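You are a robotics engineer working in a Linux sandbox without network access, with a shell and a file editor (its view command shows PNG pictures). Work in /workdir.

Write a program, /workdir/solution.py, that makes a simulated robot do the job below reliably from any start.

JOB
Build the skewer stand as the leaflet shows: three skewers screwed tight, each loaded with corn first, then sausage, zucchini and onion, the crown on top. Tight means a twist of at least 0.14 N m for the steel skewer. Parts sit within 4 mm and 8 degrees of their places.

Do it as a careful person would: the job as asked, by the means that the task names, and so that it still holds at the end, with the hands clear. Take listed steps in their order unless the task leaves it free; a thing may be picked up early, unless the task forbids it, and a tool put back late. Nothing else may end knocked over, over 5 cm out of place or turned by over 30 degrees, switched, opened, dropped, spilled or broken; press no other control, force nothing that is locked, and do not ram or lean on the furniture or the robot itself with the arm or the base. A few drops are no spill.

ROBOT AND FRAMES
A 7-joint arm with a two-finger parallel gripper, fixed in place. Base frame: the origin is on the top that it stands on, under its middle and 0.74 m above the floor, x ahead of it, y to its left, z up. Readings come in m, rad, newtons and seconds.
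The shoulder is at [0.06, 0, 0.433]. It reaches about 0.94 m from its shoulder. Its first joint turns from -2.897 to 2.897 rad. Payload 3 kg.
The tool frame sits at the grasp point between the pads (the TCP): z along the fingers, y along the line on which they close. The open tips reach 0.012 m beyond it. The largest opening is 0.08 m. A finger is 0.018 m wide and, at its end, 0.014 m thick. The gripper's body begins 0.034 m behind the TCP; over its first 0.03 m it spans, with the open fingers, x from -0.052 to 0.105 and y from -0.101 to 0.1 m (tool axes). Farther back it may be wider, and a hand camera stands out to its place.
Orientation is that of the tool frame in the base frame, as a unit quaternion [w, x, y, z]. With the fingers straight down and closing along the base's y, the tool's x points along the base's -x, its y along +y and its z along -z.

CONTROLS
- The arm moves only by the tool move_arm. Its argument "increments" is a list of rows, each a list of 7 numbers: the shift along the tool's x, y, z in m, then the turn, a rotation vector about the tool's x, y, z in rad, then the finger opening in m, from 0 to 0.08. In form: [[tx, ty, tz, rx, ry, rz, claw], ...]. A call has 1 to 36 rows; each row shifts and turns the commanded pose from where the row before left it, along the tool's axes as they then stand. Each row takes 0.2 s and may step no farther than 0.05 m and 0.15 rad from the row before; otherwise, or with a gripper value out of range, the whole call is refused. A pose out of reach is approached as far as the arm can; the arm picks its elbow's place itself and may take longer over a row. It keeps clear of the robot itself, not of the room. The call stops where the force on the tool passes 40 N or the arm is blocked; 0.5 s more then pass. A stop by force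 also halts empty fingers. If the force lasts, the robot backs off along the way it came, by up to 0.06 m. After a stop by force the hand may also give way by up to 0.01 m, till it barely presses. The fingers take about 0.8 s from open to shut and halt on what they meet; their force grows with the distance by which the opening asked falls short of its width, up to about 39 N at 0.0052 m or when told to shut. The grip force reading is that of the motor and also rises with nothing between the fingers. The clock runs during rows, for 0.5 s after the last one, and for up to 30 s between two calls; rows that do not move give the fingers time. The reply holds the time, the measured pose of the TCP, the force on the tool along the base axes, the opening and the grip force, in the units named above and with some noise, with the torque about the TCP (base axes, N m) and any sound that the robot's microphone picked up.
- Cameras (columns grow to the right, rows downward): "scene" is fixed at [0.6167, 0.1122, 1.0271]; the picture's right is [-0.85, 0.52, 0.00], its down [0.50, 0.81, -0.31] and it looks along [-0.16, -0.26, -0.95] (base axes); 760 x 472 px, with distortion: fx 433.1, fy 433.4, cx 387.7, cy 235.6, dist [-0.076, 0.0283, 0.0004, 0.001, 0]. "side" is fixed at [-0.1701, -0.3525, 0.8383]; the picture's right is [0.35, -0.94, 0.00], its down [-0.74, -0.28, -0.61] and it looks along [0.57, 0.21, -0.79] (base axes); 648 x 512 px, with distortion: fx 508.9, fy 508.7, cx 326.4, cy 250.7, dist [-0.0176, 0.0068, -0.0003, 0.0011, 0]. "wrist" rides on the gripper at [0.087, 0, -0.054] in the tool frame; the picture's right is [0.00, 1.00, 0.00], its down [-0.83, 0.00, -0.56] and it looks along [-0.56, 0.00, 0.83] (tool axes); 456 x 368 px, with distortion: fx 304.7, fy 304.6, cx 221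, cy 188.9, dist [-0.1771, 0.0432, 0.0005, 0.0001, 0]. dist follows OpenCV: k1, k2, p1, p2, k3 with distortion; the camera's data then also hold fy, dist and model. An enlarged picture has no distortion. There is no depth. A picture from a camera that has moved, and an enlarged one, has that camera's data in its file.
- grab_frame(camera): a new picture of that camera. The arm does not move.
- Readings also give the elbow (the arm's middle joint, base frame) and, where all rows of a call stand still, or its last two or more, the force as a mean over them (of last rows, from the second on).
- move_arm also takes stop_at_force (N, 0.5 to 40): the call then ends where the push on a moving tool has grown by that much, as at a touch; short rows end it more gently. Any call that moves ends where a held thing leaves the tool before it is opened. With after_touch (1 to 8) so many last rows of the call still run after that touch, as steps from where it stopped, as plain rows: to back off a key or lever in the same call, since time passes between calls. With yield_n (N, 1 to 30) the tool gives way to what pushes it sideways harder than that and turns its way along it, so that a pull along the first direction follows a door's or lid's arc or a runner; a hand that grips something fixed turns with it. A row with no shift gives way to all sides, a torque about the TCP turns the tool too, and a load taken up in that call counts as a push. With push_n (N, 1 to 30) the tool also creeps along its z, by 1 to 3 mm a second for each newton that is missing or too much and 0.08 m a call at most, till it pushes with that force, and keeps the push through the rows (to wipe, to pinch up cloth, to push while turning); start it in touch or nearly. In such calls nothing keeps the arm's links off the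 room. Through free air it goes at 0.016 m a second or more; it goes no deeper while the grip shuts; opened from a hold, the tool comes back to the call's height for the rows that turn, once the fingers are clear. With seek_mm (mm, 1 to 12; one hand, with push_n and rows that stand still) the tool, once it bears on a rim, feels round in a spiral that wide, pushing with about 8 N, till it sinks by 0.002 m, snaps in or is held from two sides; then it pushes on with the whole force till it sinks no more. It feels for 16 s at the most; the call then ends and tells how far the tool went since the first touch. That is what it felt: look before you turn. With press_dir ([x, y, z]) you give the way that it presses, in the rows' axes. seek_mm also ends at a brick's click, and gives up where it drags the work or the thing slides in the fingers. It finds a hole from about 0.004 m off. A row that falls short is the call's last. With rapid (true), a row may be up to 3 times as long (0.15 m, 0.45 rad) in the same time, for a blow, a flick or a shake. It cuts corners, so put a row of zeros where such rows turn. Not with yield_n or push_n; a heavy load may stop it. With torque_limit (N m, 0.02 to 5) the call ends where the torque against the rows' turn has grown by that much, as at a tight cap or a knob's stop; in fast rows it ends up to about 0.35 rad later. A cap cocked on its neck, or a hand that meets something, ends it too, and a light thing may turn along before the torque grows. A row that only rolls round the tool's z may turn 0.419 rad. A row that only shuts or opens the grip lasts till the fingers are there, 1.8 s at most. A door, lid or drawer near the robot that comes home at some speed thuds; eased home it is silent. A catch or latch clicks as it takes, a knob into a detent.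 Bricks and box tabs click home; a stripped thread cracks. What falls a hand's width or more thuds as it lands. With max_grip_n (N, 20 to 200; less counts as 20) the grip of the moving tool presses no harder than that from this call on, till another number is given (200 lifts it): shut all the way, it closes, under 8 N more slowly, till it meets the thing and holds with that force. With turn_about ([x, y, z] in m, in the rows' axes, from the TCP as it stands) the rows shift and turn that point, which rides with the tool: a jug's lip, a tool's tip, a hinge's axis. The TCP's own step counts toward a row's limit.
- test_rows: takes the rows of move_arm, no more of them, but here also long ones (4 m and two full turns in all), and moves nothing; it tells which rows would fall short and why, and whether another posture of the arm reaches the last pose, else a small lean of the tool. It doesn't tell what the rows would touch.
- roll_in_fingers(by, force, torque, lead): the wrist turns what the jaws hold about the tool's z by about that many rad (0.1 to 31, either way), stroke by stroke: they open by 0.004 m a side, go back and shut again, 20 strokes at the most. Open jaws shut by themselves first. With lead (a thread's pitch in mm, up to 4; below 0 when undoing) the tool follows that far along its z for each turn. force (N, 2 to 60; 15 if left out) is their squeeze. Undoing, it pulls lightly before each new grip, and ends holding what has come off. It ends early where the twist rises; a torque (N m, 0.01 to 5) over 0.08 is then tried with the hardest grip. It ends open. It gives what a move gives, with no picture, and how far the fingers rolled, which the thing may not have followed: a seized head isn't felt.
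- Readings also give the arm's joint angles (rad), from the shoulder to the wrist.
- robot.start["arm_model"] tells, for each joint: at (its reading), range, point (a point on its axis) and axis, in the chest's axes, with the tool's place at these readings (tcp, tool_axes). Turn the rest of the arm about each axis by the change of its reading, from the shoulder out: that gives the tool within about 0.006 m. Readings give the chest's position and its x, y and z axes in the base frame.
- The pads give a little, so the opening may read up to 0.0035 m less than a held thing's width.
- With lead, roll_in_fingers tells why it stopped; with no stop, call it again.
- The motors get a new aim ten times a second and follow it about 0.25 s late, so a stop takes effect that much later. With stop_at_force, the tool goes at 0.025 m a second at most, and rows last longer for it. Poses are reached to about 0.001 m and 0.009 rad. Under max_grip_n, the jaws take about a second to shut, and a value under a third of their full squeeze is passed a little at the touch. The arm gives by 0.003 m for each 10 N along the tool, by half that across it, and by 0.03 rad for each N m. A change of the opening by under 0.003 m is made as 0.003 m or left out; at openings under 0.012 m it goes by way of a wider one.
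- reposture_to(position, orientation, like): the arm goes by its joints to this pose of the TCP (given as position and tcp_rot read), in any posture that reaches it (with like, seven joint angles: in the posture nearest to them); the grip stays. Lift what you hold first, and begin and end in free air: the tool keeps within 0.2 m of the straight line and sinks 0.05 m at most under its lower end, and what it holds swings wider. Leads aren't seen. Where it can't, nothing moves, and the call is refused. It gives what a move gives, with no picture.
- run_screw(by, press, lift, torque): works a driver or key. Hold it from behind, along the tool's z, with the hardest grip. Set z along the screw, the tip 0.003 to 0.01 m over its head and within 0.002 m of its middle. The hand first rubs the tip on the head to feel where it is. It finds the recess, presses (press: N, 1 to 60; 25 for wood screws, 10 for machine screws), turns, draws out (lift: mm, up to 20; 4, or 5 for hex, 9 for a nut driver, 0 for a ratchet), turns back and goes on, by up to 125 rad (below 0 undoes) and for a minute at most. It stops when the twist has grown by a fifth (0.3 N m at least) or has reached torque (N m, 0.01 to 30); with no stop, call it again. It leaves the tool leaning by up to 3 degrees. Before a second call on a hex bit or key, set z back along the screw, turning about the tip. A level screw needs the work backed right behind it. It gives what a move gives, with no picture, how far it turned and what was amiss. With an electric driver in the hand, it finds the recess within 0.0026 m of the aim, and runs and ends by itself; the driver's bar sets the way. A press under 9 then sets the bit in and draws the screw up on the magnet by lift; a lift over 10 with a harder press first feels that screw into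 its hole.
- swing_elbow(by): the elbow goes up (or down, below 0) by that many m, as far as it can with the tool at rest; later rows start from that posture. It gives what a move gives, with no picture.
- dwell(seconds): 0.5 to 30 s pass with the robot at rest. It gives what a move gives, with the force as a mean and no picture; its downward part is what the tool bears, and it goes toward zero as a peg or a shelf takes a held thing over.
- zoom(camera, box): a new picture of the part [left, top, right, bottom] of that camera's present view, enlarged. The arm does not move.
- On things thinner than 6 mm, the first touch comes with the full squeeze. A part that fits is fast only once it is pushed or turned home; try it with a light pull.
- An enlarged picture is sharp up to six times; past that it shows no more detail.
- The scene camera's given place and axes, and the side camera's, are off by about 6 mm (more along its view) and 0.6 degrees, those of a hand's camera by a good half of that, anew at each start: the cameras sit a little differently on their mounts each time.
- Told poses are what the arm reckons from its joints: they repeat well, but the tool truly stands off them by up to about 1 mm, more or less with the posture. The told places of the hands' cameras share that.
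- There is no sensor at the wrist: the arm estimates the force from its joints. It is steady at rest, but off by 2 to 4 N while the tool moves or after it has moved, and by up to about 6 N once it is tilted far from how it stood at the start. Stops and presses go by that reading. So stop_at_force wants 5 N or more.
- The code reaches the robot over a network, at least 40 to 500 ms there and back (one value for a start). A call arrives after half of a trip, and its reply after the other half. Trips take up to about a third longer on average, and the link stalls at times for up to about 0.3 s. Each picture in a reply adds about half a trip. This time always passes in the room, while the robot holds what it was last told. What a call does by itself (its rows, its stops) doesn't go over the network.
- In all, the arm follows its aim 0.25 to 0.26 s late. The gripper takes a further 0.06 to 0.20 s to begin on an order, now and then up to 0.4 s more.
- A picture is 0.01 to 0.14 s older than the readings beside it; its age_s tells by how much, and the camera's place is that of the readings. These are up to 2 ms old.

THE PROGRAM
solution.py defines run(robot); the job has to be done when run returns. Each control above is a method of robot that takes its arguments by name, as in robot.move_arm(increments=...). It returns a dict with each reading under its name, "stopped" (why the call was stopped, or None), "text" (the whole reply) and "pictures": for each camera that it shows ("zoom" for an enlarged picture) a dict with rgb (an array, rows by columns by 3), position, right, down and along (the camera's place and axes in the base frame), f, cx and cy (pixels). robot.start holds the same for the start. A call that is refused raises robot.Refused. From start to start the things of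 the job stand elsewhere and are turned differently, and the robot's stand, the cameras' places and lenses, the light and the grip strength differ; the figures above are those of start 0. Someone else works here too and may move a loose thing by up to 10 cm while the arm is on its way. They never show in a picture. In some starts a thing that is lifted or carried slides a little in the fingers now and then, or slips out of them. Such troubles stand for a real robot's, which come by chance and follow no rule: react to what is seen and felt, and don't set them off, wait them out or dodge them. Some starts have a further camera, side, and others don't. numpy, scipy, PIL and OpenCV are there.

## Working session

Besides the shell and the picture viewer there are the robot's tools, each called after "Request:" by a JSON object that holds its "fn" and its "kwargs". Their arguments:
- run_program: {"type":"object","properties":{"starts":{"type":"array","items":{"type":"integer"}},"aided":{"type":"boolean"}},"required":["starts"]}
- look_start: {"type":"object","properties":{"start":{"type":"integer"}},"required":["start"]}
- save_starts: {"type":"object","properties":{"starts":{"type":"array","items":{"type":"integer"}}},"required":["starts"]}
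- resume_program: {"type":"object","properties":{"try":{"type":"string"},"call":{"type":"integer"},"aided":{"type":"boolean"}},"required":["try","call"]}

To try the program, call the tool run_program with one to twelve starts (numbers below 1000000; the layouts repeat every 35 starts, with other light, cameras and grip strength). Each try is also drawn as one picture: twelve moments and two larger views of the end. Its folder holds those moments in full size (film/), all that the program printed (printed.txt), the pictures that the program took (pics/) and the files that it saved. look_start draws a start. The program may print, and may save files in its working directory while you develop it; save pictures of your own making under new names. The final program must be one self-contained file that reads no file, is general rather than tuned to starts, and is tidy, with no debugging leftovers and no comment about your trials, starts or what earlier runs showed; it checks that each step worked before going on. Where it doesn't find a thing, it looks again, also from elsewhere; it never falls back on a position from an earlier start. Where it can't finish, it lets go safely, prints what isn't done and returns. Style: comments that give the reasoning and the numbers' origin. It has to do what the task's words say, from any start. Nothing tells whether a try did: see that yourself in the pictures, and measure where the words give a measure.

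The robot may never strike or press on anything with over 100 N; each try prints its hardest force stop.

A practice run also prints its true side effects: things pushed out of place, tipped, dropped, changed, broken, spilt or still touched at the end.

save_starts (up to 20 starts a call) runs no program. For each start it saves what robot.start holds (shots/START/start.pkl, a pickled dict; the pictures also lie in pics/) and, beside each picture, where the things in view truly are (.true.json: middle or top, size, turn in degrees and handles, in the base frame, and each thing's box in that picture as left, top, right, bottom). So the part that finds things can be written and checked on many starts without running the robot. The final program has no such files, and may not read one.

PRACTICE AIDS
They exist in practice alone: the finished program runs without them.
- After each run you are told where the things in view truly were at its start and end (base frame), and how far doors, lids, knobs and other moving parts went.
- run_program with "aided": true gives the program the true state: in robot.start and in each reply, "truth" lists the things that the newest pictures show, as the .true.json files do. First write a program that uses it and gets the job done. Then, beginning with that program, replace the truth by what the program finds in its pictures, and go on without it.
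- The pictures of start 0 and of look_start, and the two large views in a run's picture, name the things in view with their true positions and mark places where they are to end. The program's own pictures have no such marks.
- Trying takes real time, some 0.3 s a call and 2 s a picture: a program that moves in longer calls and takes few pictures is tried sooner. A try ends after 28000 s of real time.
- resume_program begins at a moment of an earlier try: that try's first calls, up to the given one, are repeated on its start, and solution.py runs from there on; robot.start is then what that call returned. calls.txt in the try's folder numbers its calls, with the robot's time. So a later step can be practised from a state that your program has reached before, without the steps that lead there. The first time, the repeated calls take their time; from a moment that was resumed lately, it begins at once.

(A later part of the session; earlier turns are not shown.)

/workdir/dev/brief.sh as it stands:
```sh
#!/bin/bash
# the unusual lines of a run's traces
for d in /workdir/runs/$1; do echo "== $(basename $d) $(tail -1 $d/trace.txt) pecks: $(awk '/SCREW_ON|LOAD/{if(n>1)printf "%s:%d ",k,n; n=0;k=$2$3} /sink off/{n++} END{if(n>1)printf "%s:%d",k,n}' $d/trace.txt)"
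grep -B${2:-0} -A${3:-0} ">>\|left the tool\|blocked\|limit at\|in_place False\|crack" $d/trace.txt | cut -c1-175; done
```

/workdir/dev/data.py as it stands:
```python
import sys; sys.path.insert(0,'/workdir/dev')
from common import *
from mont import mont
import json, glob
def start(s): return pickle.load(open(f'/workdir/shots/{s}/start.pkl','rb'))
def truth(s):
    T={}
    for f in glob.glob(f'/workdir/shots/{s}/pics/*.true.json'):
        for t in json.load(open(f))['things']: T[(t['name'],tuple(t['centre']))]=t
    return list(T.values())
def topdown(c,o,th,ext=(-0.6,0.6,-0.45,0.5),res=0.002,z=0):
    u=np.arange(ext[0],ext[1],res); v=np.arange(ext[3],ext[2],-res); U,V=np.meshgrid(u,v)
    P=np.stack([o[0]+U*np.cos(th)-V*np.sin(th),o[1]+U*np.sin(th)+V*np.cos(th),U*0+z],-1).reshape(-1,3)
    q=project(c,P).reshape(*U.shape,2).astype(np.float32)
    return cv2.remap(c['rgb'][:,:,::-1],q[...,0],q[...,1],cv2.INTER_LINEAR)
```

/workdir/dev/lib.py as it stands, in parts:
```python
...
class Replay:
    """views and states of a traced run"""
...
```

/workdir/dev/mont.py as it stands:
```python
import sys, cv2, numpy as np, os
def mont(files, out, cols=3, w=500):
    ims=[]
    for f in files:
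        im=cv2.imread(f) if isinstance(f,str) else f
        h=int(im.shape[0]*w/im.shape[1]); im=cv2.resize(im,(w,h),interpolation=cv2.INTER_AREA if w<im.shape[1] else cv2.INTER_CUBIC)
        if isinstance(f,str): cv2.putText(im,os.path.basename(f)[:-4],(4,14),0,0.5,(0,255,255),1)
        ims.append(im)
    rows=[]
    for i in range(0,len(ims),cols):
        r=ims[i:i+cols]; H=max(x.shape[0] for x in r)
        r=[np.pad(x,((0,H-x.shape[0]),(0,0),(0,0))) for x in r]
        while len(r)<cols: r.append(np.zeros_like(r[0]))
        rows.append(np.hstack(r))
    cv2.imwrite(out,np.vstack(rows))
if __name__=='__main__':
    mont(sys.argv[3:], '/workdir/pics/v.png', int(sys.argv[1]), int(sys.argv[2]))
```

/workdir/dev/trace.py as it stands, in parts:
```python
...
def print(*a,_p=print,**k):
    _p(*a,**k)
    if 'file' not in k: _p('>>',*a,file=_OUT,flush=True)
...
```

Request:
{"fn": "run_program", "kwargs": {"starts": [93,94,97,63,64,65,66,67,68,69,70,71], "aided": true}}

```text
start 93: the program ran to its end; ended at 1276 s after 604 calls; force stops 0; side effects: none; picture: runs/059_start93/film.png
truly, at the start (base frame, m): skewer pan middle [0.27, -0.331, 0.013], turned 176.0 degrees; corn wheel middle [0.577, -0.319, 0.023], turned 67.0 degrees; sausage slice middle [0.508, -0.091, 0.013], turned -159.0 degrees; zucchini slice middle [0.355, -0.122, 0.011], turned -177.0 degrees; onion slice middle [0.435, -0.383, 0.021], turned -88.0 degrees; corn wheel middle [0.23, -0.135, 0.014], turned 140.0 degrees; sausage slice middle [0.448, -0.232, 0.022], turned 28.0 degrees; zucchini slice middle [0.594, -0.403, 0.02], turned 133.0 degrees; onion slice middle [0.503, -0.396, 0.021], turned -89.0 degrees; corn wheel middle [0.666, -0.231, 0.014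], turned 152.0 degrees; sausage slice middle [0.677, -0.496, 0.013], turned -161.0 degrees; zucchini slice middle [0.427, -0.09, 0.011], turned 19.0 degrees; onion slice middle [0.569, -0.536, 0.012], turned 75.0 degrees; skewer crown middle [0.098, -0.21, 0.017], turned -155.0 degrees; steel skewer middle [0.118, -0.377, 0.078], turned -142.0 degrees; steel skewer middle [0.064, -0.368, 0.078], turned 163.0 degrees
truly, at the end (base frame, m): skewer pan middle [0.268, -0.308, 0.013], turned -176.0 degrees; corn wheel middle [0.272, -0.361, 0.046], turned -123.0 degrees; sausage slice middle [0.272, -0.361, 0.073], turned -43.0 degrees; zucchini slice middle [0.231, -0.301, 0.097], turned 119.0 degrees; onion slice middle [0.231, -0.301, 0.12], turned -62.0 degrees; corn wheel middle [0.231, -0.3, 0.046], turned 84.0 degrees; sausage slice middle [0.231, -0.3, 0.073], turned 54.0 degrees; zucchini slice middle [0.304, -0.295, 0.097], turned 91.0 degrees; onion slice middle [0.271, -0.361, 0.12], turned 81.0 degrees; corn wheel middle [0.303, -0.295, 0.046], turned 29.0 degrees; sausage slice middle [0.304, -0.295, 0.073], turned -35.0 degrees; zucchini slice middle [0.272, -0.361, 0.097], turned 134.0 degrees; onion slice middle [0.303, -0.295, 0.12], turned 67.0 degrees; skewer crown middle [0.277, -0.313, 0.149], turned -56.0 degrees; steel skewer middle [0.231, -0.301, 0.092], turned -72.0 degrees; steel skewer middle [0.272, -0.361, 0.092], turned -118.0 degrees
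draw [0.   0.03 0.  ] 0.03
Try 1 to put zucchini on skewer 3 failed: the zucchini does not look as it should
pull zucchini None
Try 2 to put zucchini on skewer 3 failed: the zucchini is not where it was
The stand is built.

start 94: the program ran to its end; ended at 1179 s after 639 calls; force stops 0; side effects: none; picture: runs/059_start94/film.png
truly, at the start (base frame, m): skewer pan middle [0.28, -0.213, 0.013], turned -180.0 degrees; corn wheel middle [0.625, -0.124, 0.02], turned 151.0 degrees; sausage slice middle [0.624, -0.233, 0.018], turned -166.0 degrees; zucchini slice middle [0.396, 0.021, 0.011], turned 100.0 degrees; onion slice middle [0.568, -0.482, 0.012], turned 111.0 degrees; corn wheel middle [0.545, -0.157, 0.023], turned -119.0 degrees; sausage slice middle [0.455, -0.212, 0.022], turned -31.0 degrees; zucchini slice middle [0.547, 0.078, 0.011], turned 139.0 degrees; onion slice middle [0.243, -0.353, 0.012], turned 17.0 degrees; corn wheel middle [0.309, -0.047, 0.014], turned 153.0 degrees; sausage slice middle [0.488, 0.007, 0.013], turned -50.0 degrees; zucchini slice middle [0.669, -0.338, 0.011], turned 22.0 degrees; onion slice middle [0.371, -0.355, 0.012], turned -178.0 degrees; skewer crown middle [0.103, -0.162, 0.017], turned -180.0 degrees; steel skewer middle [0.17, -0.347, 0.078], turned 143.0 degrees; steel skewer middle [0.161, -0.249, 0.078], turned 173.0 degrees
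truly, at the end (base frame, m): skewer pan middle [0.282, -0.21, 0.013], turned 179.0 degrees; corn wheel middle [0.319, -0.201, 0.046], turned -104.0 degrees; sausage slice middle [0.319, -0.201, 0.073], turned -75.0 degrees; zucchini slice middle [0.245, -0.2, 0.097], turned 46.0 degrees; onion slice middle [0.318, -0.201, 0.12], turned 96.0 degrees; corn wheel middle [0.28, -0.264, 0.046], turned -98.0 degrees; sausage slice middle [0.246, -0.199, 0.073], turned -84.0 degrees; zucchini slice middle [0.28, -0.263, 0.097], turned 87.0 degrees; onion slice middle [0.245, -0.2, 0.12], turned 60.0 degrees; corn wheel middle [0.246, -0.199, 0.046], turned -174.0 degrees; sausage slice middle [0.281, -0.264, 0.073], turned -129.0 degrees; zucchini slice middle [0.318, -0.201, 0.097], turned 106.0 degrees; onion slice middle [0.281, -0.264, 0.12], turned -129.0 degrees; skewer crown middle [0.281, -0.233, 0.149], turned 179.0 degrees; steel skewer middle [0.281, -0.263, 0.092], turned -174.0 degrees; steel skewer middle [0.245, -0.199, 0.092], turned -121.0 degrees
Try 1 to screw on skewer 3 failed: the skewer is not where it was
Try 1 to put onion on skewer 2 failed: there is no way to reach the onion
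pull onion [-0.0269  0.0133  0.    ]
Try 1 to put the crown on failed: stopped in row 5: the held thing left the tool; the commanded pose is now the measured one
The stand is built.

start 97: the program ran to its end; ended at 1162 s after 672 calls; force stops 0; side effects: none; picture: runs/059_start97/film.png
truly, at the start (base frame, m): skewer pan middle [0.48, -0.031, 0.013], turned -131.0 degrees; corn wheel middle [0.798, -0.009, 0.014], turned 79.0 degrees; sausage slice middle [0.669, 0.048, 0.022], turned 132.0 degrees; zucchini slice middle [0.39, 0.248, 0.011], turned 34.0 degrees; onion slice middle [0.57, 0.089, 0.021], turned 49.0 degrees; corn wheel middle [0.417, 0.336, 0.014], turned 56.0 degrees; sausage slice middle [0.745, 0.29, 0.013], turned -102.0 degrees; zucchini slice middle [0.634, 0.266, 0.02], turned -19.0 degrees; onion slice middle [0.829, 0.126, 0.017], turned 97.0 degrees; corn wheel middle [0.288, 0.021, 0.014], turned -37.0 degrees; sausage slice middle [0.655, 0.388, 0.013], turned -137.0 degrees; zucchini slice middle [0.542, 0.391, 0.011], turned 12.0 degrees; onion slice middle [0.811, 0.227, 0.012], turned 34.0 degrees; skewer crown middle [0.29, -0.174, 0.017], turned -165.0 degrees; steel skewer middle [0.424, -0.183, 0.078], turned -114.0 degrees; steel skewer middle [0.397, -0.235, 0.078], turned -105.0 degrees
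truly, at the end (base frame, m): skewer pan middle [0.482, -0.027, 0.013], turned -130.0 degrees; corn wheel middle [0.524, -0.062, 0.046], turned 55.0 degrees; sausage slice middle [0.498, 0.007, 0.073], turned -113.0 degrees; zucchini slice middle [0.498, 0.007, 0.097], turned -162.0 degrees; onion slice middle [0.498, 0.007, 0.12], turned -118.0 degrees; corn wheel middle [0.451, -0.049, 0.046], turned 46.0 degrees; sausage slice middle [0.452, -0.049, 0.073], turned -123.0 degrees; zucchini slice middle [0.452, -0.049, 0.097], turned 47.0 degrees; onion slice middle [0.451, -0.049, 0.12], turned 151.0 degrees; corn wheel middle [0.499, 0.007, 0.046], turned -54.0 degrees; sausage slice middle [0.523, -0.061, 0.073], turned -63.0 degrees; zucchini slice middle [0.523, -0.061, 0.097], turned 130.0 degrees; onion slice middle [0.523, -0.061, 0.12], turned 140.0 degrees; skewer crown middle [0.498, -0.041, 0.149], turned -130.0 degrees; steel skewer middle [0.498, 0.007, 0.092], turned 131.0 degrees; steel skewer middle [0.452, -0.049, 0.092], turned -21.0 degrees
Try 1 to screw on skewer 2 failed: stopped in row 4: the held thing left the tool; the commanded pose is now the measured one
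Try 1 to put corn on skewer 2 failed: the corn does not look as it should
pull corn [0.0007 0.06   0.    ]
Try 1 to put corn on skewer 3 failed: the corn is not where it was
pull corn [-0.0271  0.0858  0.    ]
Try 1 to put sausage on skewer 2 failed: the sausage has slid in the fingers
Try 1 to put onion on skewer 3 failed: the onion has slid in the fingers
The stand is built.

start 63: the program ran to its end; ended at 983 s after 568 calls; force stops 0; side effects: none; picture: runs/059_start63/film.png
truly, at the start (base frame, m): skewer pan middle [0.229, -0.313, 0.013], turned -177.0 degrees; corn wheel middle [0.316, -0.144, 0.014], turned -94.0 degrees; sausage slice middle [0.384, -0.263, 0.022], turned -128.0 degrees; zucchini slice middle [0.628, -0.301, 0.011], turned -11.0 degrees; onion slice middle [0.506, -0.548, 0.012], turned -43.0 degrees; corn wheel middle [0.461, -0.345, 0.023], turned 78.0 degrees; sausage slice middle [0.388, -0.34, 0.022], turned 15.0 degrees; zucchini slice middle [0.547, -0.316, 0.02], turned 128.0 degrees; onion slice middle [0.617, -0.482, 0.012], turned -168.0 degrees; corn wheel middle [0.437, -0.14, 0.014], turned -12.0 degrees; sausage slice middle [0.545, -0.226, 0.022], turned 70.0 degrees; zucchini slice middle [0.25, -0.456, 0.011], turned -85.0 degrees; onion slice middle [0.512, -0.416, 0.021], turned -153.0 degrees; skewer crown middle [0.032, -0.231, 0.017], turned -158.0 degrees; steel skewer middle [0.094, -0.446, 0.078], turned -162.0 degrees; steel skewer middle [0.05, -0.394, 0.078], turned 154.0 degrees
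truly, at the end (base frame, m): skewer pan middle [0.227, -0.311, 0.013], turned -178.0 degrees; corn wheel middle [0.191, -0.302, 0.046], turned -77.0 degrees; sausage slice middle [0.228, -0.364, 0.073], turned -165.0 degrees; zucchini slice middle [0.263, -0.3, 0.097], turned 82.0 degrees; onion slice middle [0.228, -0.365, 0.12], turned -176.0 degrees; corn wheel middle [0.229, -0.365, 0.046], turned -168.0 degrees; sausage slice middle [0.19, -0.302, 0.073], turned 8.0 degrees; zucchini slice middle [0.228, -0.364, 0.097], turned -156.0 degrees; onion slice middle [0.264, -0.301, 0.12], turned 62.0 degrees; corn wheel middle [0.263, -0.301, 0.046], turned -26.0 degrees; zucchini slice middle [0.19, -0.302, 0.097], turned -8.0 degrees; onion slice middle [0.19, -0.303, 0.12], turned 171.0 degrees; skewer crown middle [0.236, -0.317, 0.149], turned -59.0 degrees; steel skewer middle [0.19, -0.303, 0.092], turned 21.0 degrees; steel skewer middle [0.229, -0.365, 0.092], turned -47.0 degrees; steel skewer middle [0.263, -0.301, 0.092], turned 6.0 degrees
pull sausage [0.0434 0.0415 0.    ]
The stand is built.

start 64: the program ran to its end; ended at 1090 s after 560 calls; force stops 0; side effects: none; picture: runs/059_start64/film.png
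truly, at the start (base frame, m): skewer pan middle [0.277, -0.305, 0.013], turned -176.0 degrees; corn wheel middle [0.347, -0.029, 0.014], turned 61.0 degrees; sausage slice middle [0.42, -0.054, 0.013], turned 115.0 degrees; zucchini slice middle [0.672, -0.337, 0.011], turned 147.0 degrees; onion slice middle [0.527, -0.5, 0.017], turned 0.0 degrees; corn wheel middle [0.448, -0.208, 0.023], turned 51.0 degrees; sausage slice middle [0.605, -0.387, 0.022], turned 77.0 degrees; zucchini slice middle [0.537, -0.33, 0.02], turned 150.0 degrees; onion slice middle [0.554, -0.621, 0.012], turned 48.0 degrees; corn wheel middle [0.591, -0.246, 0.023], turned -15.0 degrees; sausage slice middle [0.299, -0.119, 0.013], turned -157.0 degrees; zucchini slice middle [0.607, -0.45, 0.02], turned -150.0 degrees; onion slice middle [0.454, -0.45, 0.021], turned 107.0 degrees; skewer crown middle [0.079, -0.23, 0.017], turned -147.0 degrees; steel skewer middle [0.116, -0.387, 0.078], turned -179.0 degrees; steel skewer middle [0.102, -0.45, 0.078], turned 153.0 degrees
truly, at the end (base frame, m): skewer pan middle [0.277, -0.302, 0.013], turned -175.0 degrees; zucchini slice middle [0.312, -0.29, 0.097], turned -110.0 degrees; onion slice middle [0.282, -0.355, 0.12], turned -145.0 degrees; corn wheel middle [0.283, -0.356, 0.046], turned -125.0 degrees; sausage slice middle [0.313, -0.29, 0.073], turned -135.0 degrees; zucchini slice middle [0.24, -0.295, 0.097], turned -160.0 degrees; onion slice middle [0.313, -0.289, 0.12], turned -156.0 degrees; corn wheel middle [0.313, -0.289, 0.046], turned 126.0 degrees; zucchini slice middle [0.282, -0.356, 0.097], turned -40.0 degrees; onion slice middle [0.24, -0.296, 0.12], turned 156.0 degrees; skewer crown middle [0.286, -0.308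, 0.149], turned -55.0 degrees; steel skewer middle [0.24, -0.296, 0.092], turned 65.0 degrees; steel skewer middle [0.282, -0.355, 0.092], turned -52.0 degrees; steel skewer middle [0.312, -0.289, 0.092], turned -43.0 degrees; leaflet middle [0.28, -0.594, 0.133], turned 180.0 degrees
Try 1 to put corn on skewer 1 failed: the corn does not look as it should
pull onion [0.0099 0.0895 0.    ]
The stand is built.

start 65: the program ran to its end; ended at 950 s after 551 calls; force stops 0; side effects: none; picture: runs/059_start65/film.png
truly, at the start (base frame, m): skewer pan middle [0.312, -0.366, 0.013], turned -179.0 degrees; corn wheel middle [0.637, -0.245, 0.023], turned -9.0 degrees; sausage slice middle [0.534, -0.043, 0.013], turned -58.0 degrees; zucchini slice middle [0.732, -0.207, 0.011], turned 114.0 degrees; onion slice middle [0.589, -0.601, 0.012], turned -98.0 degrees; corn wheel middle [0.719, -0.328, 0.014], turned 35.0 degrees; sausage slice middle [0.605, -0.389, 0.022], turned 9.0 degrees; zucchini slice middle [0.552, -0.256, 0.02], turned 21.0 degrees; onion slice middle [0.598, -0.531, 0.012], turned 77.0 degrees; corn wheel middle [0.539, -0.118, 0.014], turned 64.0 degrees; sausage slice middle [0.465, -0.332, 0.022], turned 133.0 degrees; zucchini slice middle [0.681, -0.531, 0.011], turned 108.0 degrees; onion slice middle [0.484, -0.392, 0.021], turned 176.0 degrees; skewer crown middle [0.273, -0.105, 0.017], turned -101.0 degrees; steel skewer middle [0.142, -0.334, 0.078], turned 158.0 degrees; steel skewer middle [0.117, -0.414, 0.078], turned 140.0 degrees
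truly, at the end (base frame, m): skewer pan middle [0.311, -0.364, 0.013], turned -179.0 degrees; corn wheel middle [0.312, -0.416, 0.046], turned 112.0 degrees; sausage slice middle [0.348, -0.353, 0.073], turned 86.0 degrees; zucchini slice middle [0.347, -0.353, 0.097], turned -152.0 degrees; onion slice middle [0.589, -0.601, 0.012], turned -98.0 degrees; corn wheel middle [0.346, -0.353, 0.046], turned 134.0 degrees; sausage slice middle [0.312, -0.417, 0.073], turned 45.0 degrees; zucchini slice middle [0.274, -0.355, 0.097], turned 89.0 degrees; onion slice middle [0.312, -0.418, 0.12], turned -71.0 degrees; corn wheel middle [0.274, -0.356, 0.046], turned 87.0 degrees; sausage slice middle [0.274, -0.355, 0.073], turned 73.0 degrees; zucchini slice middle [0.312, -0.417, 0.097], turned -150.0 degrees; onion slice middle [0.274, -0.355, 0.12], turned 43.0 degrees; skewer crown middle [0.273, -0.105, 0.017], turned -101.0 degrees; steel skewer middle [0.274, -0.355, 0.092], turned -88.0 degrees; steel skewer middle [0.312, -0.417, 0.092], turned -70.0 degrees
pull onion None
Try 1 to put onion on skewer 3 failed: there is no way to reach the onion
pull onion None
Try 2 to put onion on skewer 3 failed: there is no way to reach the onion
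pull onion None
Try 3 to put onion on skewer 3 failed: there is no way to reach the onion
pull onion None
Try 4 to put onion on skewer 3 failed: there is no way to reach the onion
pull onion None
Try 5 to put onion on skewer 3 failed: there is no way to reach the onion
pull onion None
Try 6 to put onion on skewer 3 failed: there is no way to reach the onion
pull onion None
Try 7 to put onion on skewer 3 failed: there is no way to reach the onion
pull onion None
Try 8 to put onion on skewer 3 failed: there is no way to reach the onion
Not done: put onion on skewer 3, put the crown on.

start 66: the program ran to its end; ended at 1935 s after 874 calls; force stops 0; side effects: none; picture: runs/059_start66/film.png
truly, at the start (base frame, m): skewer pan middle [0.33, -0.313, 0.013], turned 180.0 degrees; corn wheel middle [0.679, -0.07, 0.014], turned 152.0 degrees; sausage slice middle [0.553, -0.196, 0.022], turned 137.0 degrees; zucchini slice middle [0.3, -0.133, 0.011], turned 115.0 degrees; onion slice middle [0.604, -0.567, 0.012], turned -73.0 degrees; corn wheel middle [0.72, -0.173, 0.014], turned -57.0 degrees; sausage slice middle [0.556, -0.409, 0.022], turned 87.0 degrees; zucchini slice middle [0.337, -0.451, 0.011], turned -167.0 degrees; onion slice middle [0.725, -0.333, 0.012], turned -152.0 degrees; corn wheel middle [0.486, -0.345, 0.023], turned -79.0 degrees; sausage slice middle [0.726, -0.52, 0.013], turned 152.0 degrees; zucchini slice middle [0.465, -0.071, 0.011], turned -122.0 degrees; onion slice middle [0.48, -0.446, 0.021], turned -49.0 degrees; skewer crown middle [0.135, -0.193, 0.017], turned -168.0 degrees; steel skewer middle [0.211, -0.422, 0.078], turned 170.0 degrees; steel skewer middle [0.14, -0.44, 0.078], turned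 162.0 degrees
truly, at the end (base frame, m): skewer pan middle [0.331, -0.309, 0.013], turned -179.0 degrees; corn wheel middle [0.367, -0.299, 0.046], turned 63.0 degrees; sausage slice middle [0.332, -0.363, 0.073], turned -100.0 degrees; zucchini slice middle [0.332, -0.363, 0.097], turned -125.0 degrees; onion slice middle [0.295, -0.3, 0.12], turned 62.0 degrees; corn wheel middle [0.331, -0.363, 0.046], turned 49.0 degrees; sausage slice middle [0.295, -0.3, 0.073], turned 75.0 degrees; zucchini slice middle [0.294, -0.3, 0.097], turned -83.0 degrees; onion slice middle [0.332, -0.363, 0.12], turned -68.0 degrees; corn wheel middle [0.295, -0.3, 0.046], turned -47.0 degrees; sausage slice middle [0.367, -0.3, 0.073], turned 70.0 degrees; zucchini slice middle [0.367, -0.299, 0.097], turned -94.0 degrees; onion slice middle [0.412, -0.425, 0.022], turned -82.0 degrees; skewer crown middle [0.135, -0.193, 0.017], turned -168.0 degrees; steel skewer middle [0.294, -0.3, 0.092], turned 28.0 degrees; steel skewer middle [0.332, -0.363, 0.092], turned -47.0 degrees
Try 1 to put onion on skewer 1 failed: stopped in row 5: the held thing left the tool; the commanded pose is now the measured one
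Try 1 to put onion on skewer 3 failed: the onion is not where it was
pull onion [-0.0845  0.031   0.    ]
Try 2 to put onion on skewer 3 failed: the onion is not where it was
Try 3 to put onion on skewer 3 failed: the onion is not where it was
pull onion [-0.0844  0.0314  0.    ]
Try 4 to put onion on skewer 3 failed: the onion is not where it was
pull onion None
Try 5 to put onion on skewer 3 failed: the onion is not where it was
pull onion [-0.0844  0.0312  0.    ]
Try 6 to put onion on skewer 3 failed: there is no way to reach the onion
Try 7 to put onion on skewer 3 failed: the onion is not where it was
pull onion [-0.0844  0.0311  0.    ]
Try 8 to put onion on skewer 3 failed: there is no way to reach the onion
Not done: put onion on skewer 3, put the crown on.

start 67: the program ran to its end; ended at 1161 s after 591 calls; force stops 0; side effects: none; picture: runs/059_start67/film.png
truly, at the start (base frame, m): skewer pan middle [0.275, -0.31, 0.013], turned -179.0 degrees; corn wheel middle [0.347, -0.135, 0.014], turned 165.0 degrees; sausage slice middle [0.544, -0.491, 0.018], turned 27.0 degrees; zucchini slice middle [0.451, -0.094, 0.011], turned 27.0 degrees; onion slice middle [0.667, -0.195, 0.012], turned 126.0 degrees; corn wheel middle [0.435, -0.216, 0.023], turned 168.0 degrees; sausage slice middle [0.528, -0.405, 0.022], turned 100.0 degrees; zucchini slice middle [0.585, -0.363, 0.02], turned 95.0 degrees; onion slice middle [0.672, -0.327, 0.012], turned 77.0 degrees; corn wheel middle [0.572, -0.58, 0.014], turned -82.0 degrees; sausage slice middle [0.303, -0.443, 0.013], turned 81.0 degrees; zucchini slice middle [0.586, -0.205, 0.02], turned 20.0 degrees; onion slice middle [0.43, -0.445, 0.021], turned -49.0 degrees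; skewer crown middle [0.053, -0.222, 0.017], turned -160.0 degrees; steel skewer middle [0.14, -0.458, 0.078], turned -171.0 degrees; steel skewer middle [0.059, -0.405, 0.078], turned 164.0 degrees
truly, at the end (base frame, m): skewer pan middle [0.278, -0.308, 0.013], turned -179.0 degrees; corn wheel middle [0.28, -0.361, 0.046], turned 129.0 degrees; sausage slice middle [0.315, -0.297, 0.073], turned -111.0 degrees; zucchini slice middle [0.242, -0.299, 0.097], turned 47.0 degrees; onion slice middle [0.315, -0.297, 0.12], turned 1.0 degrees; corn wheel middle [0.242, -0.3, 0.046], turned 177.0 degrees; sausage slice middle [0.28, -0.362, 0.073], turned 147.0 degrees; zucchini slice middle [0.28, -0.361, 0.097], turned -151.0 degrees; onion slice middle [0.28, -0.362, 0.12], turned 173.0 degrees; corn wheel middle [0.315, -0.297, 0.046], turned 3.0 degrees; sausage slice middle [0.242, -0.299, 0.073], turned 154.0 degrees; zucchini slice middle [0.315, -0.297, 0.097], turned -143.0 degrees; onion slice middle [0.242, -0.299, 0.12], turned 28.0 degrees; skewer crown middle [0.288, -0.314, 0.149], turned -58.0 degrees; steel skewer middle [0.242, -0.299, 0.092], turned 11.0 degrees; steel skewer middle [0.28, -0.361, 0.092], turned -28.0 degrees
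The stand is built.

start 68: the program ran to its end; ended at 1097 s after 567 calls; force stops 0; side effects: none; picture: runs/059_start68/film.png
truly, at the start (base frame, m): skewer pan middle [0.402, 0.099, 0.013], turned -134.0 degrees; corn wheel middle [0.267, 0.224, 0.014], turned -118.0 degrees; sausage slice middle [0.469, 0.478, 0.013], turned 110.0 degrees; zucchini slice middle [0.643, 0.314, 0.02], turned 137.0 degrees; onion slice middle [0.814, 0.204, 0.012], turned 64.0 degrees; corn wheel middle [0.433, 0.323, 0.02], turned -173.0 degrees; sausage slice middle [0.361, 0.407, 0.013], turned 126.0 degrees; zucchini slice middle [0.562, 0.189, 0.02], turned -90.0 degrees; onion slice middle [0.654, 0.443, 0.012], turned 13.0 degrees; corn wheel middle [0.61, 0.109, 0.023], turned 73.0 degrees; sausage slice middle [0.468, -0.028, 0.013], turned -38.0 degrees; zucchini slice middle [0.584, 0.365, 0.02], turned -48.0 degrees; onion slice middle [0.711, 0.218, 0.021], turned 78.0 degrees; skewer crown middle [0.268, -0.008, 0.017], turned -134.0 degrees; steel skewer middle [0.394, -0.088, 0.078], turned -124.0 degrees; steel skewer middle [0.351, -0.121, 0.078], turned -149.0 degrees
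truly, at the end (base frame, m): skewer pan middle [0.399, 0.101, 0.013], turned -133.0 degrees; corn wheel middle [0.367, 0.081, 0.046], turned -101.0 degrees; sausage slice middle [0.416, 0.134, 0.073], turned 45.0 degrees; zucchini slice middle [0.417, 0.134, 0.097], turned 168.0 degrees; onion slice middle [0.438, 0.064, 0.12], turned -151.0 degrees; corn wheel middle [0.417, 0.134, 0.046], turned 139.0 degrees; sausage slice middle [0.438, 0.064, 0.073], turned 146.0 degrees; zucchini slice middle [0.367, 0.081, 0.097], turned -73.0 degrees; onion slice middle [0.417, 0.134, 0.12], turned 134.0 degrees; corn wheel middle [0.437, 0.064, 0.046], turned -106.0 degrees; sausage slice middle [0.367, 0.081, 0.073], turned 1.0 degrees; zucchini slice middle [0.437, 0.064, 0.097], turned 103.0 degrees; onion slice middle [0.367, 0.081, 0.12], turned -25.0 degrees; skewer crown middle [0.414, 0.086, 0.149], turned -134.0 degrees; steel skewer middle [0.367, 0.081, 0.092], turned -62.0 degrees; steel skewer middle [0.438, 0.064, 0.092], turned -72.0 degrees
Try 1 to put corn on skewer 3 failed: the corn does not look as it should
pull corn None
Try 2 to put corn on skewer 3 failed: the corn is not where it was
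The stand is built.

start 69: the program ran to its end; ended at 1109 s after 576 calls; force stops 0; side effects: none; picture: runs/059_start69/film.png
truly, at the start (base frame, m): skewer pan middle [0.339, 0.11, 0.013], turned 38.0 degrees; corn wheel middle [0.656, 0.227, 0.023], turned 112.0 degrees; sausage slice middle [0.796, 0.223, 0.013], turned -42.0 degrees; zucchini slice middle [0.59, 0.405, 0.011], turned -140.0 degrees; onion slice middle [0.703, 0.152, 0.019], turned -85.0 degrees; corn wheel middle [0.51, 0.289, 0.023], turned -122.0 degrees; sausage slice middle [0.458, -0.042, 0.013], turned 154.0 degrees; zucchini slice middle [0.421, 0.252, 0.02], turned -155.0 degrees; onion slice middle [0.502, 0.059, 0.012], turned -21.0 degrees; corn wheel middle [0.359, 0.397, 0.014], turned -17.0 degrees; sausage slice middle [0.703, 0.315, 0.013], turned 92.0 degrees; zucchini slice middle [0.51, 0.493, 0.011], turned 89.0 degrees; onion slice middle [0.534, 0.207, 0.021], turned 177.0 degrees; skewer crown middle [0.24, -0.031, 0.017], turned -138.0 degrees; steel skewer middle [0.381, -0.089, 0.078], turned -153.0 degrees; steel skewer middle [0.327, -0.132, 0.078], turned -111.0 degrees
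truly, at the end (base frame, m): skewer pan middle [0.337, 0.111, 0.013], turned 37.0 degrees; corn wheel middle [0.372, 0.125, 0.046], turned 171.0 degrees; sausage slice middle [0.305, 0.153, 0.073], turned 78.0 degrees; zucchini slice middle [0.305, 0.153, 0.097], turned -14.0 degrees; onion slice middle [0.372, 0.125, 0.12], turned 171.0 degrees; corn wheel middle [0.314, 0.081, 0.046], turned -115.0 degrees; sausage slice middle [0.314, 0.081, 0.073], turned 72.0 degrees; zucchini slice middle [0.313, 0.082, 0.097], turned -171.0 degrees; onion slice middle [0.313, 0.081, 0.12], turned 16.0 degrees; corn wheel middle [0.305, 0.154, 0.046], turned -55.0 degrees; sausage slice middle [0.372, 0.124, 0.073], turned -119.0 degrees; zucchini slice middle [0.372, 0.125, 0.097], turned -138.0 degrees; onion slice middle [0.304, 0.153, 0.12], turned -107.0 degrees; skewer crown middle [0.34, 0.121, 0.149], turned -83.0 degrees; steel skewer middle [0.313, 0.081, 0.092], turned -86.0 degrees; steel skewer middle [0.305, 0.154, 0.092], turned -7.0 degrees
Try 1 to put sausage on skewer 2 failed: the sausage does not look as it should
The stand is built.

start 70: the program ran to its end; ended at 2039 s after 882 calls; force stops 1, the hardest at 40 N; side effects: none; picture: runs/059_start70/film.png
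truly, at the start (base frame, m): skewer pan middle [0.311, -0.214, 0.013], turned -178.0 degrees; corn wheel middle [0.707, -0.281, 0.014], turned -23.0 degrees; sausage slice middle [0.471, -0.276, 0.022], turned 126.0 degrees; zucchini slice middle [0.465, -0.035, 0.011], turned 60.0 degrees; onion slice middle [0.632, -0.387, 0.019], turned -56.0 degrees; corn wheel middle [0.524, 0.043, 0.014], turned 74.0 degrees; sausage slice middle [0.675, -0.047, 0.013], turned -151.0 degrees; zucchini slice middle [0.236, -0.06, 0.011], turned 119.0 degrees; onion slice middle [0.615, -0.163, 0.021], turned 67.0 degrees; corn wheel middle [0.481, -0.198, 0.023], turned 106.0 degrees; sausage slice middle [0.385, -0.068, 0.013], turned 84.0 degrees; zucchini slice middle [0.325, -0.352, 0.011], turned 179.0 degrees; onion slice middle [0.573, -0.042, 0.012], turned -84.0 degrees; skewer crown middle [0.102, -0.22, 0.017], turned 171.0 degrees; steel skewer middle [0.259, -0.351, 0.078], turned -152.0 degrees; steel skewer middle [0.13, -0.308, 0.078], turned -179.0 degrees
truly, at the end (base frame, m): skewer pan middle [0.31, -0.21, 0.013], turned -178.0 degrees; corn wheel middle [0.346, -0.199, 0.046], turned -82.0 degrees; sausage slice middle [0.312, -0.264, 0.073], turned 113.0 degrees; zucchini slice middle [0.311, -0.263, 0.097], turned 24.0 degrees; onion slice middle [0.632, -0.387, 0.019], turned -56.0 degrees; corn wheel middle [0.312, -0.263, 0.046], turned 90.0 degrees; sausage slice middle [0.346, -0.199, 0.073], turned 117.0 degrees; zucchini slice middle [0.273, -0.202, 0.097], turned -12.0 degrees; onion slice middle [0.615, -0.163, 0.021], turned 67.0 degrees; corn wheel middle [0.273, -0.201, 0.046], turned 129.0 degrees; sausage slice middle [0.274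, -0.201, 0.073], turned 141.0 degrees; zucchini slice middle [0.3, -0.324, 0.021], turned -145.0 degrees; onion slice middle [0.573, -0.042, 0.012], turned -84.0 degrees; skewer crown middle [0.102, -0.22, 0.017], turned 171.0 degrees; steel skewer middle [0.273, -0.201, 0.092], turned -82.0 degrees; steel skewer middle [0.311, -0.263, 0.092], turned -103.0 degrees
Try 1 to put zucchini on skewer 1 failed: stopped in row 4: the held thing left the tool; the commanded pose is now the measured one
pull zucchini [-0.0166  0.025   0.    ]
Try 2 to put zucchini on skewer 1 failed: stopped in row 6: the held thing left the tool; the commanded pose is now the measured one
Try 3 to put zucchini on skewer 1 failed: the zucchini does not look as it should
pull zucchini [-0.0888  0.0147  0.    ]
Try 1 to put zucchini on skewer 3 failed: the zucchini cannot be approached
pull zucchini [-0.0872 -0.0223  0.    ]
Try 2 to put zucchini on skewer 3 failed: the zucchini does not look as it should
pull zucchini [-0.0874 -0.0213  0.    ]
Try 3 to put zucchini on skewer 3 failed: the zucchini does not look as it should
pull zucchini [-0.0873 -0.0219  0.    ]
Try 4 to put zucchini on skewer 3 failed: stopped in row 1: the force on the tool passed its limit at 40 N (the readings are from after the stop); the commanded pose is now the measured one
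pull zucchini [-0.0874 -0.0214  0.    ]
Try 5 to put zucchini on skewer 3 failed: the zucchini does not look as it should
pull zucchini [-0.0889  0.014   0.    ]
Try 6 to put zucchini on skewer 3 failed: the zucchini does not look as it should
pull zucchini [-0.0873 -0.0217  0.    ]
Try 7 to put zucchini on skewer 3 failed: the zucchini does not look as it should
pull zucchini [0.0426 0.0793 0.    ]
Try 8 to put zucchini on skewer 3 failed: there is no way to reach the zucchini
Not done: put zucchini on skewer 3, put onion on skewer 1, put onion on skewer 2, put onion on skewer 3, put the crown on.

start 71: the program ran to its end; ended at 991 s after 548 calls; force stops 0; side effects: none; picture: runs/059_start71/film.png
truly, at the start (base frame, m): skewer pan middle [0.214, -0.361, 0.013], turned -178.0 degrees; corn wheel middle [0.604, -0.125, 0.014], turned -86.0 degrees; sausage slice middle [0.362, -0.224, 0.022], turned 36.0 degrees; zucchini slice middle [0.623, -0.416, 0.011], turned 179.0 degrees; onion slice middle [0.49, -0.135, 0.012], turned -133.0 degrees; corn wheel middle [0.282, -0.208, 0.014], turned 39.0 degrees; sausage slice middle [0.561, -0.463, 0.022], turned 44.0 degrees; zucchini slice middle [0.512, -0.229, 0.02], turned 60.0 degrees; onion slice middle [0.578, -0.3, 0.017], turned -179.0 degrees; corn wheel middle [0.324, -0.085, 0.014], turned -58.0 degrees; sausage slice middle [0.537, -0.542, 0.013], turned 153.0 degrees; zucchini slice middle [0.461, -0.432, 0.02], turned 85.0 degrees; onion slice middle [0.475, -0.304, 0.021], turned 154.0 degrees; skewer crown middle [-0.011, -0.311, 0.017], turned -168.0 degrees; steel skewer middle [0.068, -0.425, 0.078], turned 163.0 degrees; steel skewer middle [0.006, -0.417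, 0.078], turned 158.0 degrees
truly, at the end (base frame, m): skewer pan middle [0.216, -0.359, 0.013], turned -178.0 degrees; corn wheel middle [0.251, -0.349, 0.046], turned 140.0 degrees; sausage slice middle [0.179, -0.351, 0.073], turned 97.0 degrees; zucchini slice middle [0.252, -0.349, 0.097], turned -82.0 degrees; onion slice middle [0.218, -0.413, 0.12], turned -12.0 degrees; corn wheel middle [0.179, -0.35, 0.046], turned -19.0 degrees; sausage slice middle [0.218, -0.412, 0.073], turned 113.0 degrees; zucchini slice middle [0.218, -0.413, 0.097], turned -125.0 degrees; onion slice middle [0.252, -0.348, 0.12], turned -163.0 degrees; corn wheel middle [0.218, -0.413, 0.046], turned 64.0 degrees; sausage slice middle [0.252, -0.348, 0.073], turned 48.0 degrees; zucchini slice middle [0.18, -0.351, 0.097], turned 177.0 degrees; onion slice middle [0.179, -0.35, 0.12], turned 141.0 degrees; skewer crown middle [0.217, -0.381, 0.149], turned -178.0 degrees; steel skewer middle [0.179, -0.351, 0.092], turned -59.0 degrees; steel skewer middle [0.217, -0.413, 0.092], turned -65.0 degrees
The stand is built.
```

```bash
cd /workdir && cat > dev/t86.py <<'E'
from lib import *
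for run,kind in (('059_start66','onion slice'),('059_start70','zucchini slice')):
    R=Replay(run); last=None
    for c in R.calls:
        if c[10]:
            T=[(np.round(t['centre'],3).tolist(),t['tilt'],t['yaw']) for t in c[10] if t['name']==kind and t['centre'][2]<0.04]
            for t in T:
                if last is None: last=set()
                if str(t[:2]) not in last: last.add(str(t[:2])); print(run,c[0],t)
E
cd dev; python3 t86.py; cd ..; bash dev/brief.sh '059_start66' 2 3 | cut -c1-150 | head -70
```

```text
059_start66 1 ([0.604, -0.567, 0.012], 0, -73.0)
059_start66 1 ([0.725, -0.333, 0.012], 0, -152.0)
059_start66 1 ([0.48, -0.446, 0.021], 0, -49.0)
059_start66 461 ([0.412, -0.425, 0.022], 90, -82.0)
059_start66 506 ([0.605, -0.568, 0.012], 0, -74.0)
059_start70 1 ([0.465, -0.035, 0.011], 0, 60.0)
059_start70 1 ([0.236, -0.06, 0.011], 0, 119.0)
059_start70 1 ([0.325, -0.352, 0.011], 0, 179.0)
059_start70 450 ([0.308, -0.374, 0.011], 0, 165.0)
059_start70 475 ([0.303, -0.364, 0.012], 4, 165.0)
059_start70 476 ([0.303, -0.365, 0.011], 0, 165.0)
059_start70 490 ([0.299, -0.324, 0.021], 32, -145.0)
059_start70 522 ([0.237, -0.06, 0.011], 0, 118.0)
059_start70 544 ([0.464, -0.035, 0.011], 0, 60.0)
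059_start70 688 ([0.3, -0.324, 0.021], 32, -145.0)
== 059_start66 874/1935 END real 1546 cpu 122 pecks: 
455/846   locate 2 onion True [ 0.48  -0.446  0.009] tilt 0 true-est [ 0.3 -0.2  0. ] tilt 0
455/846   plan gap 30 lean 0.00 r 0.61 twist -66 q3 -0.05
461/856   ! stopped in row 5: the held thing left the tool heard: thud z 0.2112 F [-0.1, -0.5, 0.6]
>> Try 1 to put onion on skewer 1 failed: stopped in row 5: the held thing left the tool; the commanded pose is now the measured one
466/874   elbow 0.69 -> 0.23 q3 -0.72 [-0.3  0.1 -0.2]
473/893   elbow 0.60 -> 0.60 q3 -1.49 [0. 0. 0.]
475/897   elbow 0.65 -> 0.65 q3 -1.50 [0. 0. 0.]
--
538/1026   in_place True looks 1 true-est [-0.1 -0.1  0. ] tilt 0
538/1026 LOAD onion 2
>> Try 1 to put onion on skewer 3 failed: the onion is not where it was
549/1045   follow_pan [0. 0.] -0.12 deg true-est [0.1 0.2 0. ] tilt 0
549/1045 LOAD onion 2
551/1050   elbow 0.25 -> 0.10 q3 -0.68 [ 0.2 -0.5 -0.5]
--
556/1063   elbow 0.79 -> 0.13 q3 -0.47 [-0.3 -0.2  0.5]
570/1105   elbow 0.82 -> 0.16 q3 -0.60 [-0.4 -0.5  0.3]
>> pull onion [-0.0845  0.031   0.    ]
>> Try 2 to put onion on skewer 3 failed: the onion is not where it was
596/1169   follow_pan [-0.1 -0.2] 0.02 deg true-est [0.2 0.4 0. ] tilt 0
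596/1169 LOAD onion 2
605/1196   elbow -0.50 -> -0.50 q3 -1.64 [0. 0. 0.]
--
619/1241   elbow -0.42 -> -0.17 q3 -0.65 [0.2 0.1 0.2]
625/1257   elbow -0.31 -> -0.08 q3 -0.30 [ 0.   0.1 -0.2]
>> Try 3 to put onion on skewer 3 failed: the onion is not where it was
639/1284   follow_pan [0.1 0. ] -0.11 deg true-est [0.1 0.4 0. ] tilt 0
639/1284 LOAD onion 2
641/1290   elbow 0.27 -> 0.14 q3 -0.81 [-0.2 -0.3  0.1]
651/1322   elbow 0.82 -> 0.82 q3 -1.51 [0. 0. 0.]
653/1326   elbow 0.78 -> 0.78 q3 -1.50 [0. 0. 0.]
>> pull onion [-0.0844  0.0314  0.    ]
680/1406   elbow 1.16 -> 0.76 q3 -1.27 [ 0.2 -0.3 -0.1]
>> Try 4 to put onion on skewer 3 failed: the onion is not where it was
683/1411   elbow 0.20 -> 0.07 q3 -0.61 [-0.1 -0.1 -0.2]
690/1420   follow_pan [-0.1 -0. ] 0.15 deg true-est [0.2 0.4 0. ] tilt 0
690/1420 LOAD onion 2
--
725/1527   elbow -0.80 -> -0.80 q3 -1.99 [0. 0. 0.]
729/1540   elbow -0.49 -> -0.49 q3 -2.08 [0. 0. 0.]
>> pull onion None
733/1552   elbow 0.39 -> 0.21 q3 -0.83 [-0.1 -0.1 -0.1]
>> Try 5 to put onion on skewer 3 failed: the onion is not where it was
742/1564   follow_pan [ 0.1 -0.3] 0.11 deg true-est [0.1 0.7 0. ] tilt 0
742/1564 LOAD onion 2
744/1568   elbow -0.43 -> -0.14 q3 -0.36 [0.1 0.  0. ]
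--
775/1661   elbow 0.23 -> 0.16 q3 0.63 [0.  0.1 0.4]
782/1681   elbow -0.48 -> -0.15 q3 0.32 [-0.4  0.3 -0.1]
>> pull onion [-0.0844  0.0312  0.    ]
>> Try 6 to put onion on skewer 3 failed: there is no way to reach the onion
795/1712   follow_pan [0.1 0.6] -0.35 deg true-est [-0.1  0.1  0. ] tilt 0
795/1712 LOAD onion 2
812/1764   elbow 0.54 -> 0.20 q3 -0.66 [-0.4 -0.2  0.1]
827/1811   elbow -0.29 -> -0.16 q3 0.23 [ 0.1 -0.2  0.4]
>> Try 7 to put onion on skewer 3 failed: the onion is not where it was
836/1823   follow_pan [0.2 0. ] 0.30 deg true-est [-0.2  0.1  0. ] tilt 0
836/1823 LOAD onion 2
839/1838   elbow 1.13 -> 1.13 q3 -1.53 [0. 0. 0.]
--
858/1889   elbow -0.34 -> -0.15 q3 -0.61 [ 0.2  0.1 -0.2]
871/1925   elbow -0.20 -> -0.20 q3 0.42 [0.  0.  0.1]
>> pull onion [-0.0844  0.0311  0.    ]
>> Try 8 to put onion on skewer 3 failed: there is no way to reach the onion
874/1935   elbow 0.26 -> 0.18 q3 0.38 [ 0.2  0.  -0.1]
>> Not done: put onion on skewer 3, put the crown on.
874/1935 END real 1546 cpu 122
```

```bash
cd /workdir && bash dev/brief.sh '059_start70' 2 2 | cut -c1-150 | head -80; python3 - <<'E'
import sys; sys.path.insert(0,'dev')
from mont import mont
import cv2,glob
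mont([cv2.imread(sorted(glob.glob(f'runs/059_start{s}/film/*'))[-1]) for s in (65,66,70)],'pics/v.png',2,640)
E
```

```text
== 059_start70 882/2038 END real 1639 cpu 199 pecks: LOADcorn:2 
446/888   locate 2 zucchini True [ 0.324 -0.352  0.   ] tilt 0 true-est [0.5 0.1 0. ] tilt 0
446/888   plan gap 9 lean 0.30 r 0.44 twist -59 q3 -0.38
450/895   ! stopped in row 4: the held thing left the tool z 0.1309 F [-0.7, 1.8, -2.5]
>> Try 1 to put zucchini on skewer 1 failed: stopped in row 4: the held thing left the tool; the commanded pose is now the measured one
455/911   elbow -0.46 -> -0.46 q3 -1.46 [0. 0. 0.]
460/918   elbow -0.25 -> -0.18 q3 -1.06 [0.  0.3 0. ]
--
465/924   elbow -0.32 -> -0.26 q3 -0.64 [-0.1  0.  -0.1]
465/924   reposture from [-0.09 -0.42 -0.64  2.62 -0.32  0.9  -0.76]
>> pull zucchini [-0.0166  0.025   0.    ]
472/956   locate 2 zucchini True [ 0.308 -0.373  0.   ] tilt 0 true-est [ 0.4 -0.5  0. ] tilt 0
472/956   plan gap 12 lean 0.17 r 0.45 twist -29 q3 0.20
--
484/974   locate 2 zucchini True [ 0.302 -0.364  0.   ] tilt 0 true-est [ 0.8 -0.6  0. ] tilt 0
484/974   plan gap 6 lean 0.15 r 0.44 twist -19 q3 0.14
490/983   ! stopped in row 6: the held thing left the tool z 0.2099 F [1.4, 0.4, -1.1]
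>> Try 2 to put zucchini on skewer 1 failed: stopped in row 6: the held thing left the tool; the commanded pose is now the measured one
501/999   follow_pan [ 0.1 -0.2] 0.03 deg true-est [ 0.7 -0.8  0. ] tilt 0
501/999 LOAD zucchini 0
506/1008   locate 2 zucchini False [ 0.297 -0.331  0.   ] tilt 0 true-est [ 2.   7.2 10. ] tilt 32
>> Try 3 to put zucchini on skewer 1 failed: the zucchini does not look as it should
515/1021   follow_pan [0.  0.1] -0.01 deg true-est [ 0.7 -0.9  0. ] tilt 0
515/1021 LOAD zucchini 0
--
558/1094   in_place True looks 1 true-est [0.2 0.3 0. ] tilt 0
558/1094 LOAD zucchini 2
>> pull zucchini [-0.0888  0.0147  0.    ]
566/1120   locate 2 zucchini True [ 0.302 -0.324  0.003] tilt 4 true-est [-2.7  0.9  6.6] tilt 32
>> Try 1 to put zucchini on skewer 3 failed: the zucchini cannot be approached
578/1140   follow_pan [-0.   0.3] 0.09 deg true-est [ 0.6 -0.6  0. ] tilt 0
578/1140 LOAD zucchini 2
>> pull zucchini [-0.0872 -0.0223  0.    ]
581/1155   elbow -0.30 -> -0.22 q3 0.70 [-0.1  0.1  0. ]
584/1157   locate 2 zucchini False [ 0.301 -0.329  0.   ] tilt 0 true-est [-1.5  4.6 10. ] tilt 32
>> Try 2 to put zucchini on skewer 3 failed: the zucchini does not look as it should
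591/1169   elbow 0.24 -> 0.17 q3 1.03 [ 0.  -0.6 -0.1]
594/1172   follow_pan [-0.1  0.1] 0.04 deg true-est [ 0.7 -0.7  0. ] tilt 0
--
596/1176   elbow 0.33 -> 0.07 q3 0.18 [ 0.3  0.2 -0.3]
596/1176   reposture from [-0.9  -0.36  0.18  2.65  0.08  0.84  0.45]
>> pull zucchini [-0.0874 -0.0213  0.    ]
636/1311   locate 2 zucchini False [ 0.302 -0.326  0.   ] tilt 0 true-est [-3.4  2.5 10. ] tilt 32
>> Try 3 to put zucchini on skewer 3 failed: the zucchini does not look as it should
645/1324   follow_pan [-0.2  0.1] -0.01 deg true-est [ 0.9 -0.8  0. ] tilt 0
645/1324 LOAD zucchini 2
--
677/1431   elbow 0.24 -> 0.24 q3 -2.32 [0. 0. 0.]
680/1442   elbow 0.80 -> 0.80 q3 -1.52 [0. 0. 0.]
>> pull zucchini [-0.0873 -0.0219  0.    ]
684/1456   elbow 0.78 -> 0.13 q3 -0.70 [-0.1  0.2 -0.2]
687/1459   locate 2 zucchini True [ 0.3   -0.328 -0.001] tilt 6 true-est [-1.1  5.  11.3] tilt 32
687/1459   plan gap 11 lean 0.41 r 0.41 twist -39 q3 -0.39
688/1460   ! stopped in row 1: the force on the tool passed its limit at 40 N (the readings are from after the stop) z 0.0425 F [0.7, 3.4, 1.4]
>> Try 4 to put zucchini on skewer 3 failed: stopped in row 1: the force on the tool passed its limit at 40 N (the readings are from after the stop); 
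697/1473   follow_pan [ 0.1 -0.1] 0.06 deg true-est [ 0.8 -0.8  0. ] tilt 0
697/1473 LOAD zucchini 2
--
717/1535   elbow -0.38 -> -0.16 q3 0.34 [-0.7  0.6 -0.3]
722/1553   elbow -0.20 -> -0.04 q3 0.08 [ 0.  -0.1  0.1]
>> pull zucchini [-0.0874 -0.0214  0.    ]
738/1601   locate 2 zucchini False [ 0.301 -0.331  0.   ] tilt 0 true-est [-0.9  7.2 10. ] tilt 32
>> Try 5 to put zucchini on skewer 3 failed: the zucchini does not look as it should
747/1614   follow_pan [ 0. -0.] -0.01 deg true-est [ 0.8 -0.8  0. ] tilt 0
747/1614 LOAD zucchini 2
--
777/1716   elbow 0.26 -> 0.26 q3 -2.26 [0. 0. 0.]
779/1724   elbow 0.41 -> 0.41 q3 -1.99 [0. 0. 0.]
>> pull zucchini [-0.0889  0.014   0.    ]
785/1746   locate 2 zucchini False [ 0.301 -0.326  0.   ] tilt 0 true-est [-0.8  1.7 10. ] tilt 32
>> Try 6 to put zucchini on skewer 3 failed: the zucchini does not look as it should
787/1751   elbow 0.24 -> 0.24 q3 -1.94 [0. 0. 0.]
791/1757   elbow 0.42 -> 0.42 q3 -1.70 [0. 0. 0.]
--
808/1804   elbow 0.22 -> 0.15 q3 -1.22 [-0.1  0.  -0.3]
829/1877   elbow -0.26 -> -0.18 q3 -0.69 [ 0.  -0.2  0. ]
>> pull zucchini [-0.0873 -0.0217  0.    ]
838/1904   locate 2 zucchini False [ 0.302 -0.331  0.   ] tilt 0 true-est [-2.4  7.1 10. ] tilt 32
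>> Try 7 to put zucchini on skewer 3 failed: the zucchini does not look as it should
847/1918   follow_pan [-0.2 -0.1] 0.02 deg true-est [ 0.9 -0.8  0. ] tilt 0
```

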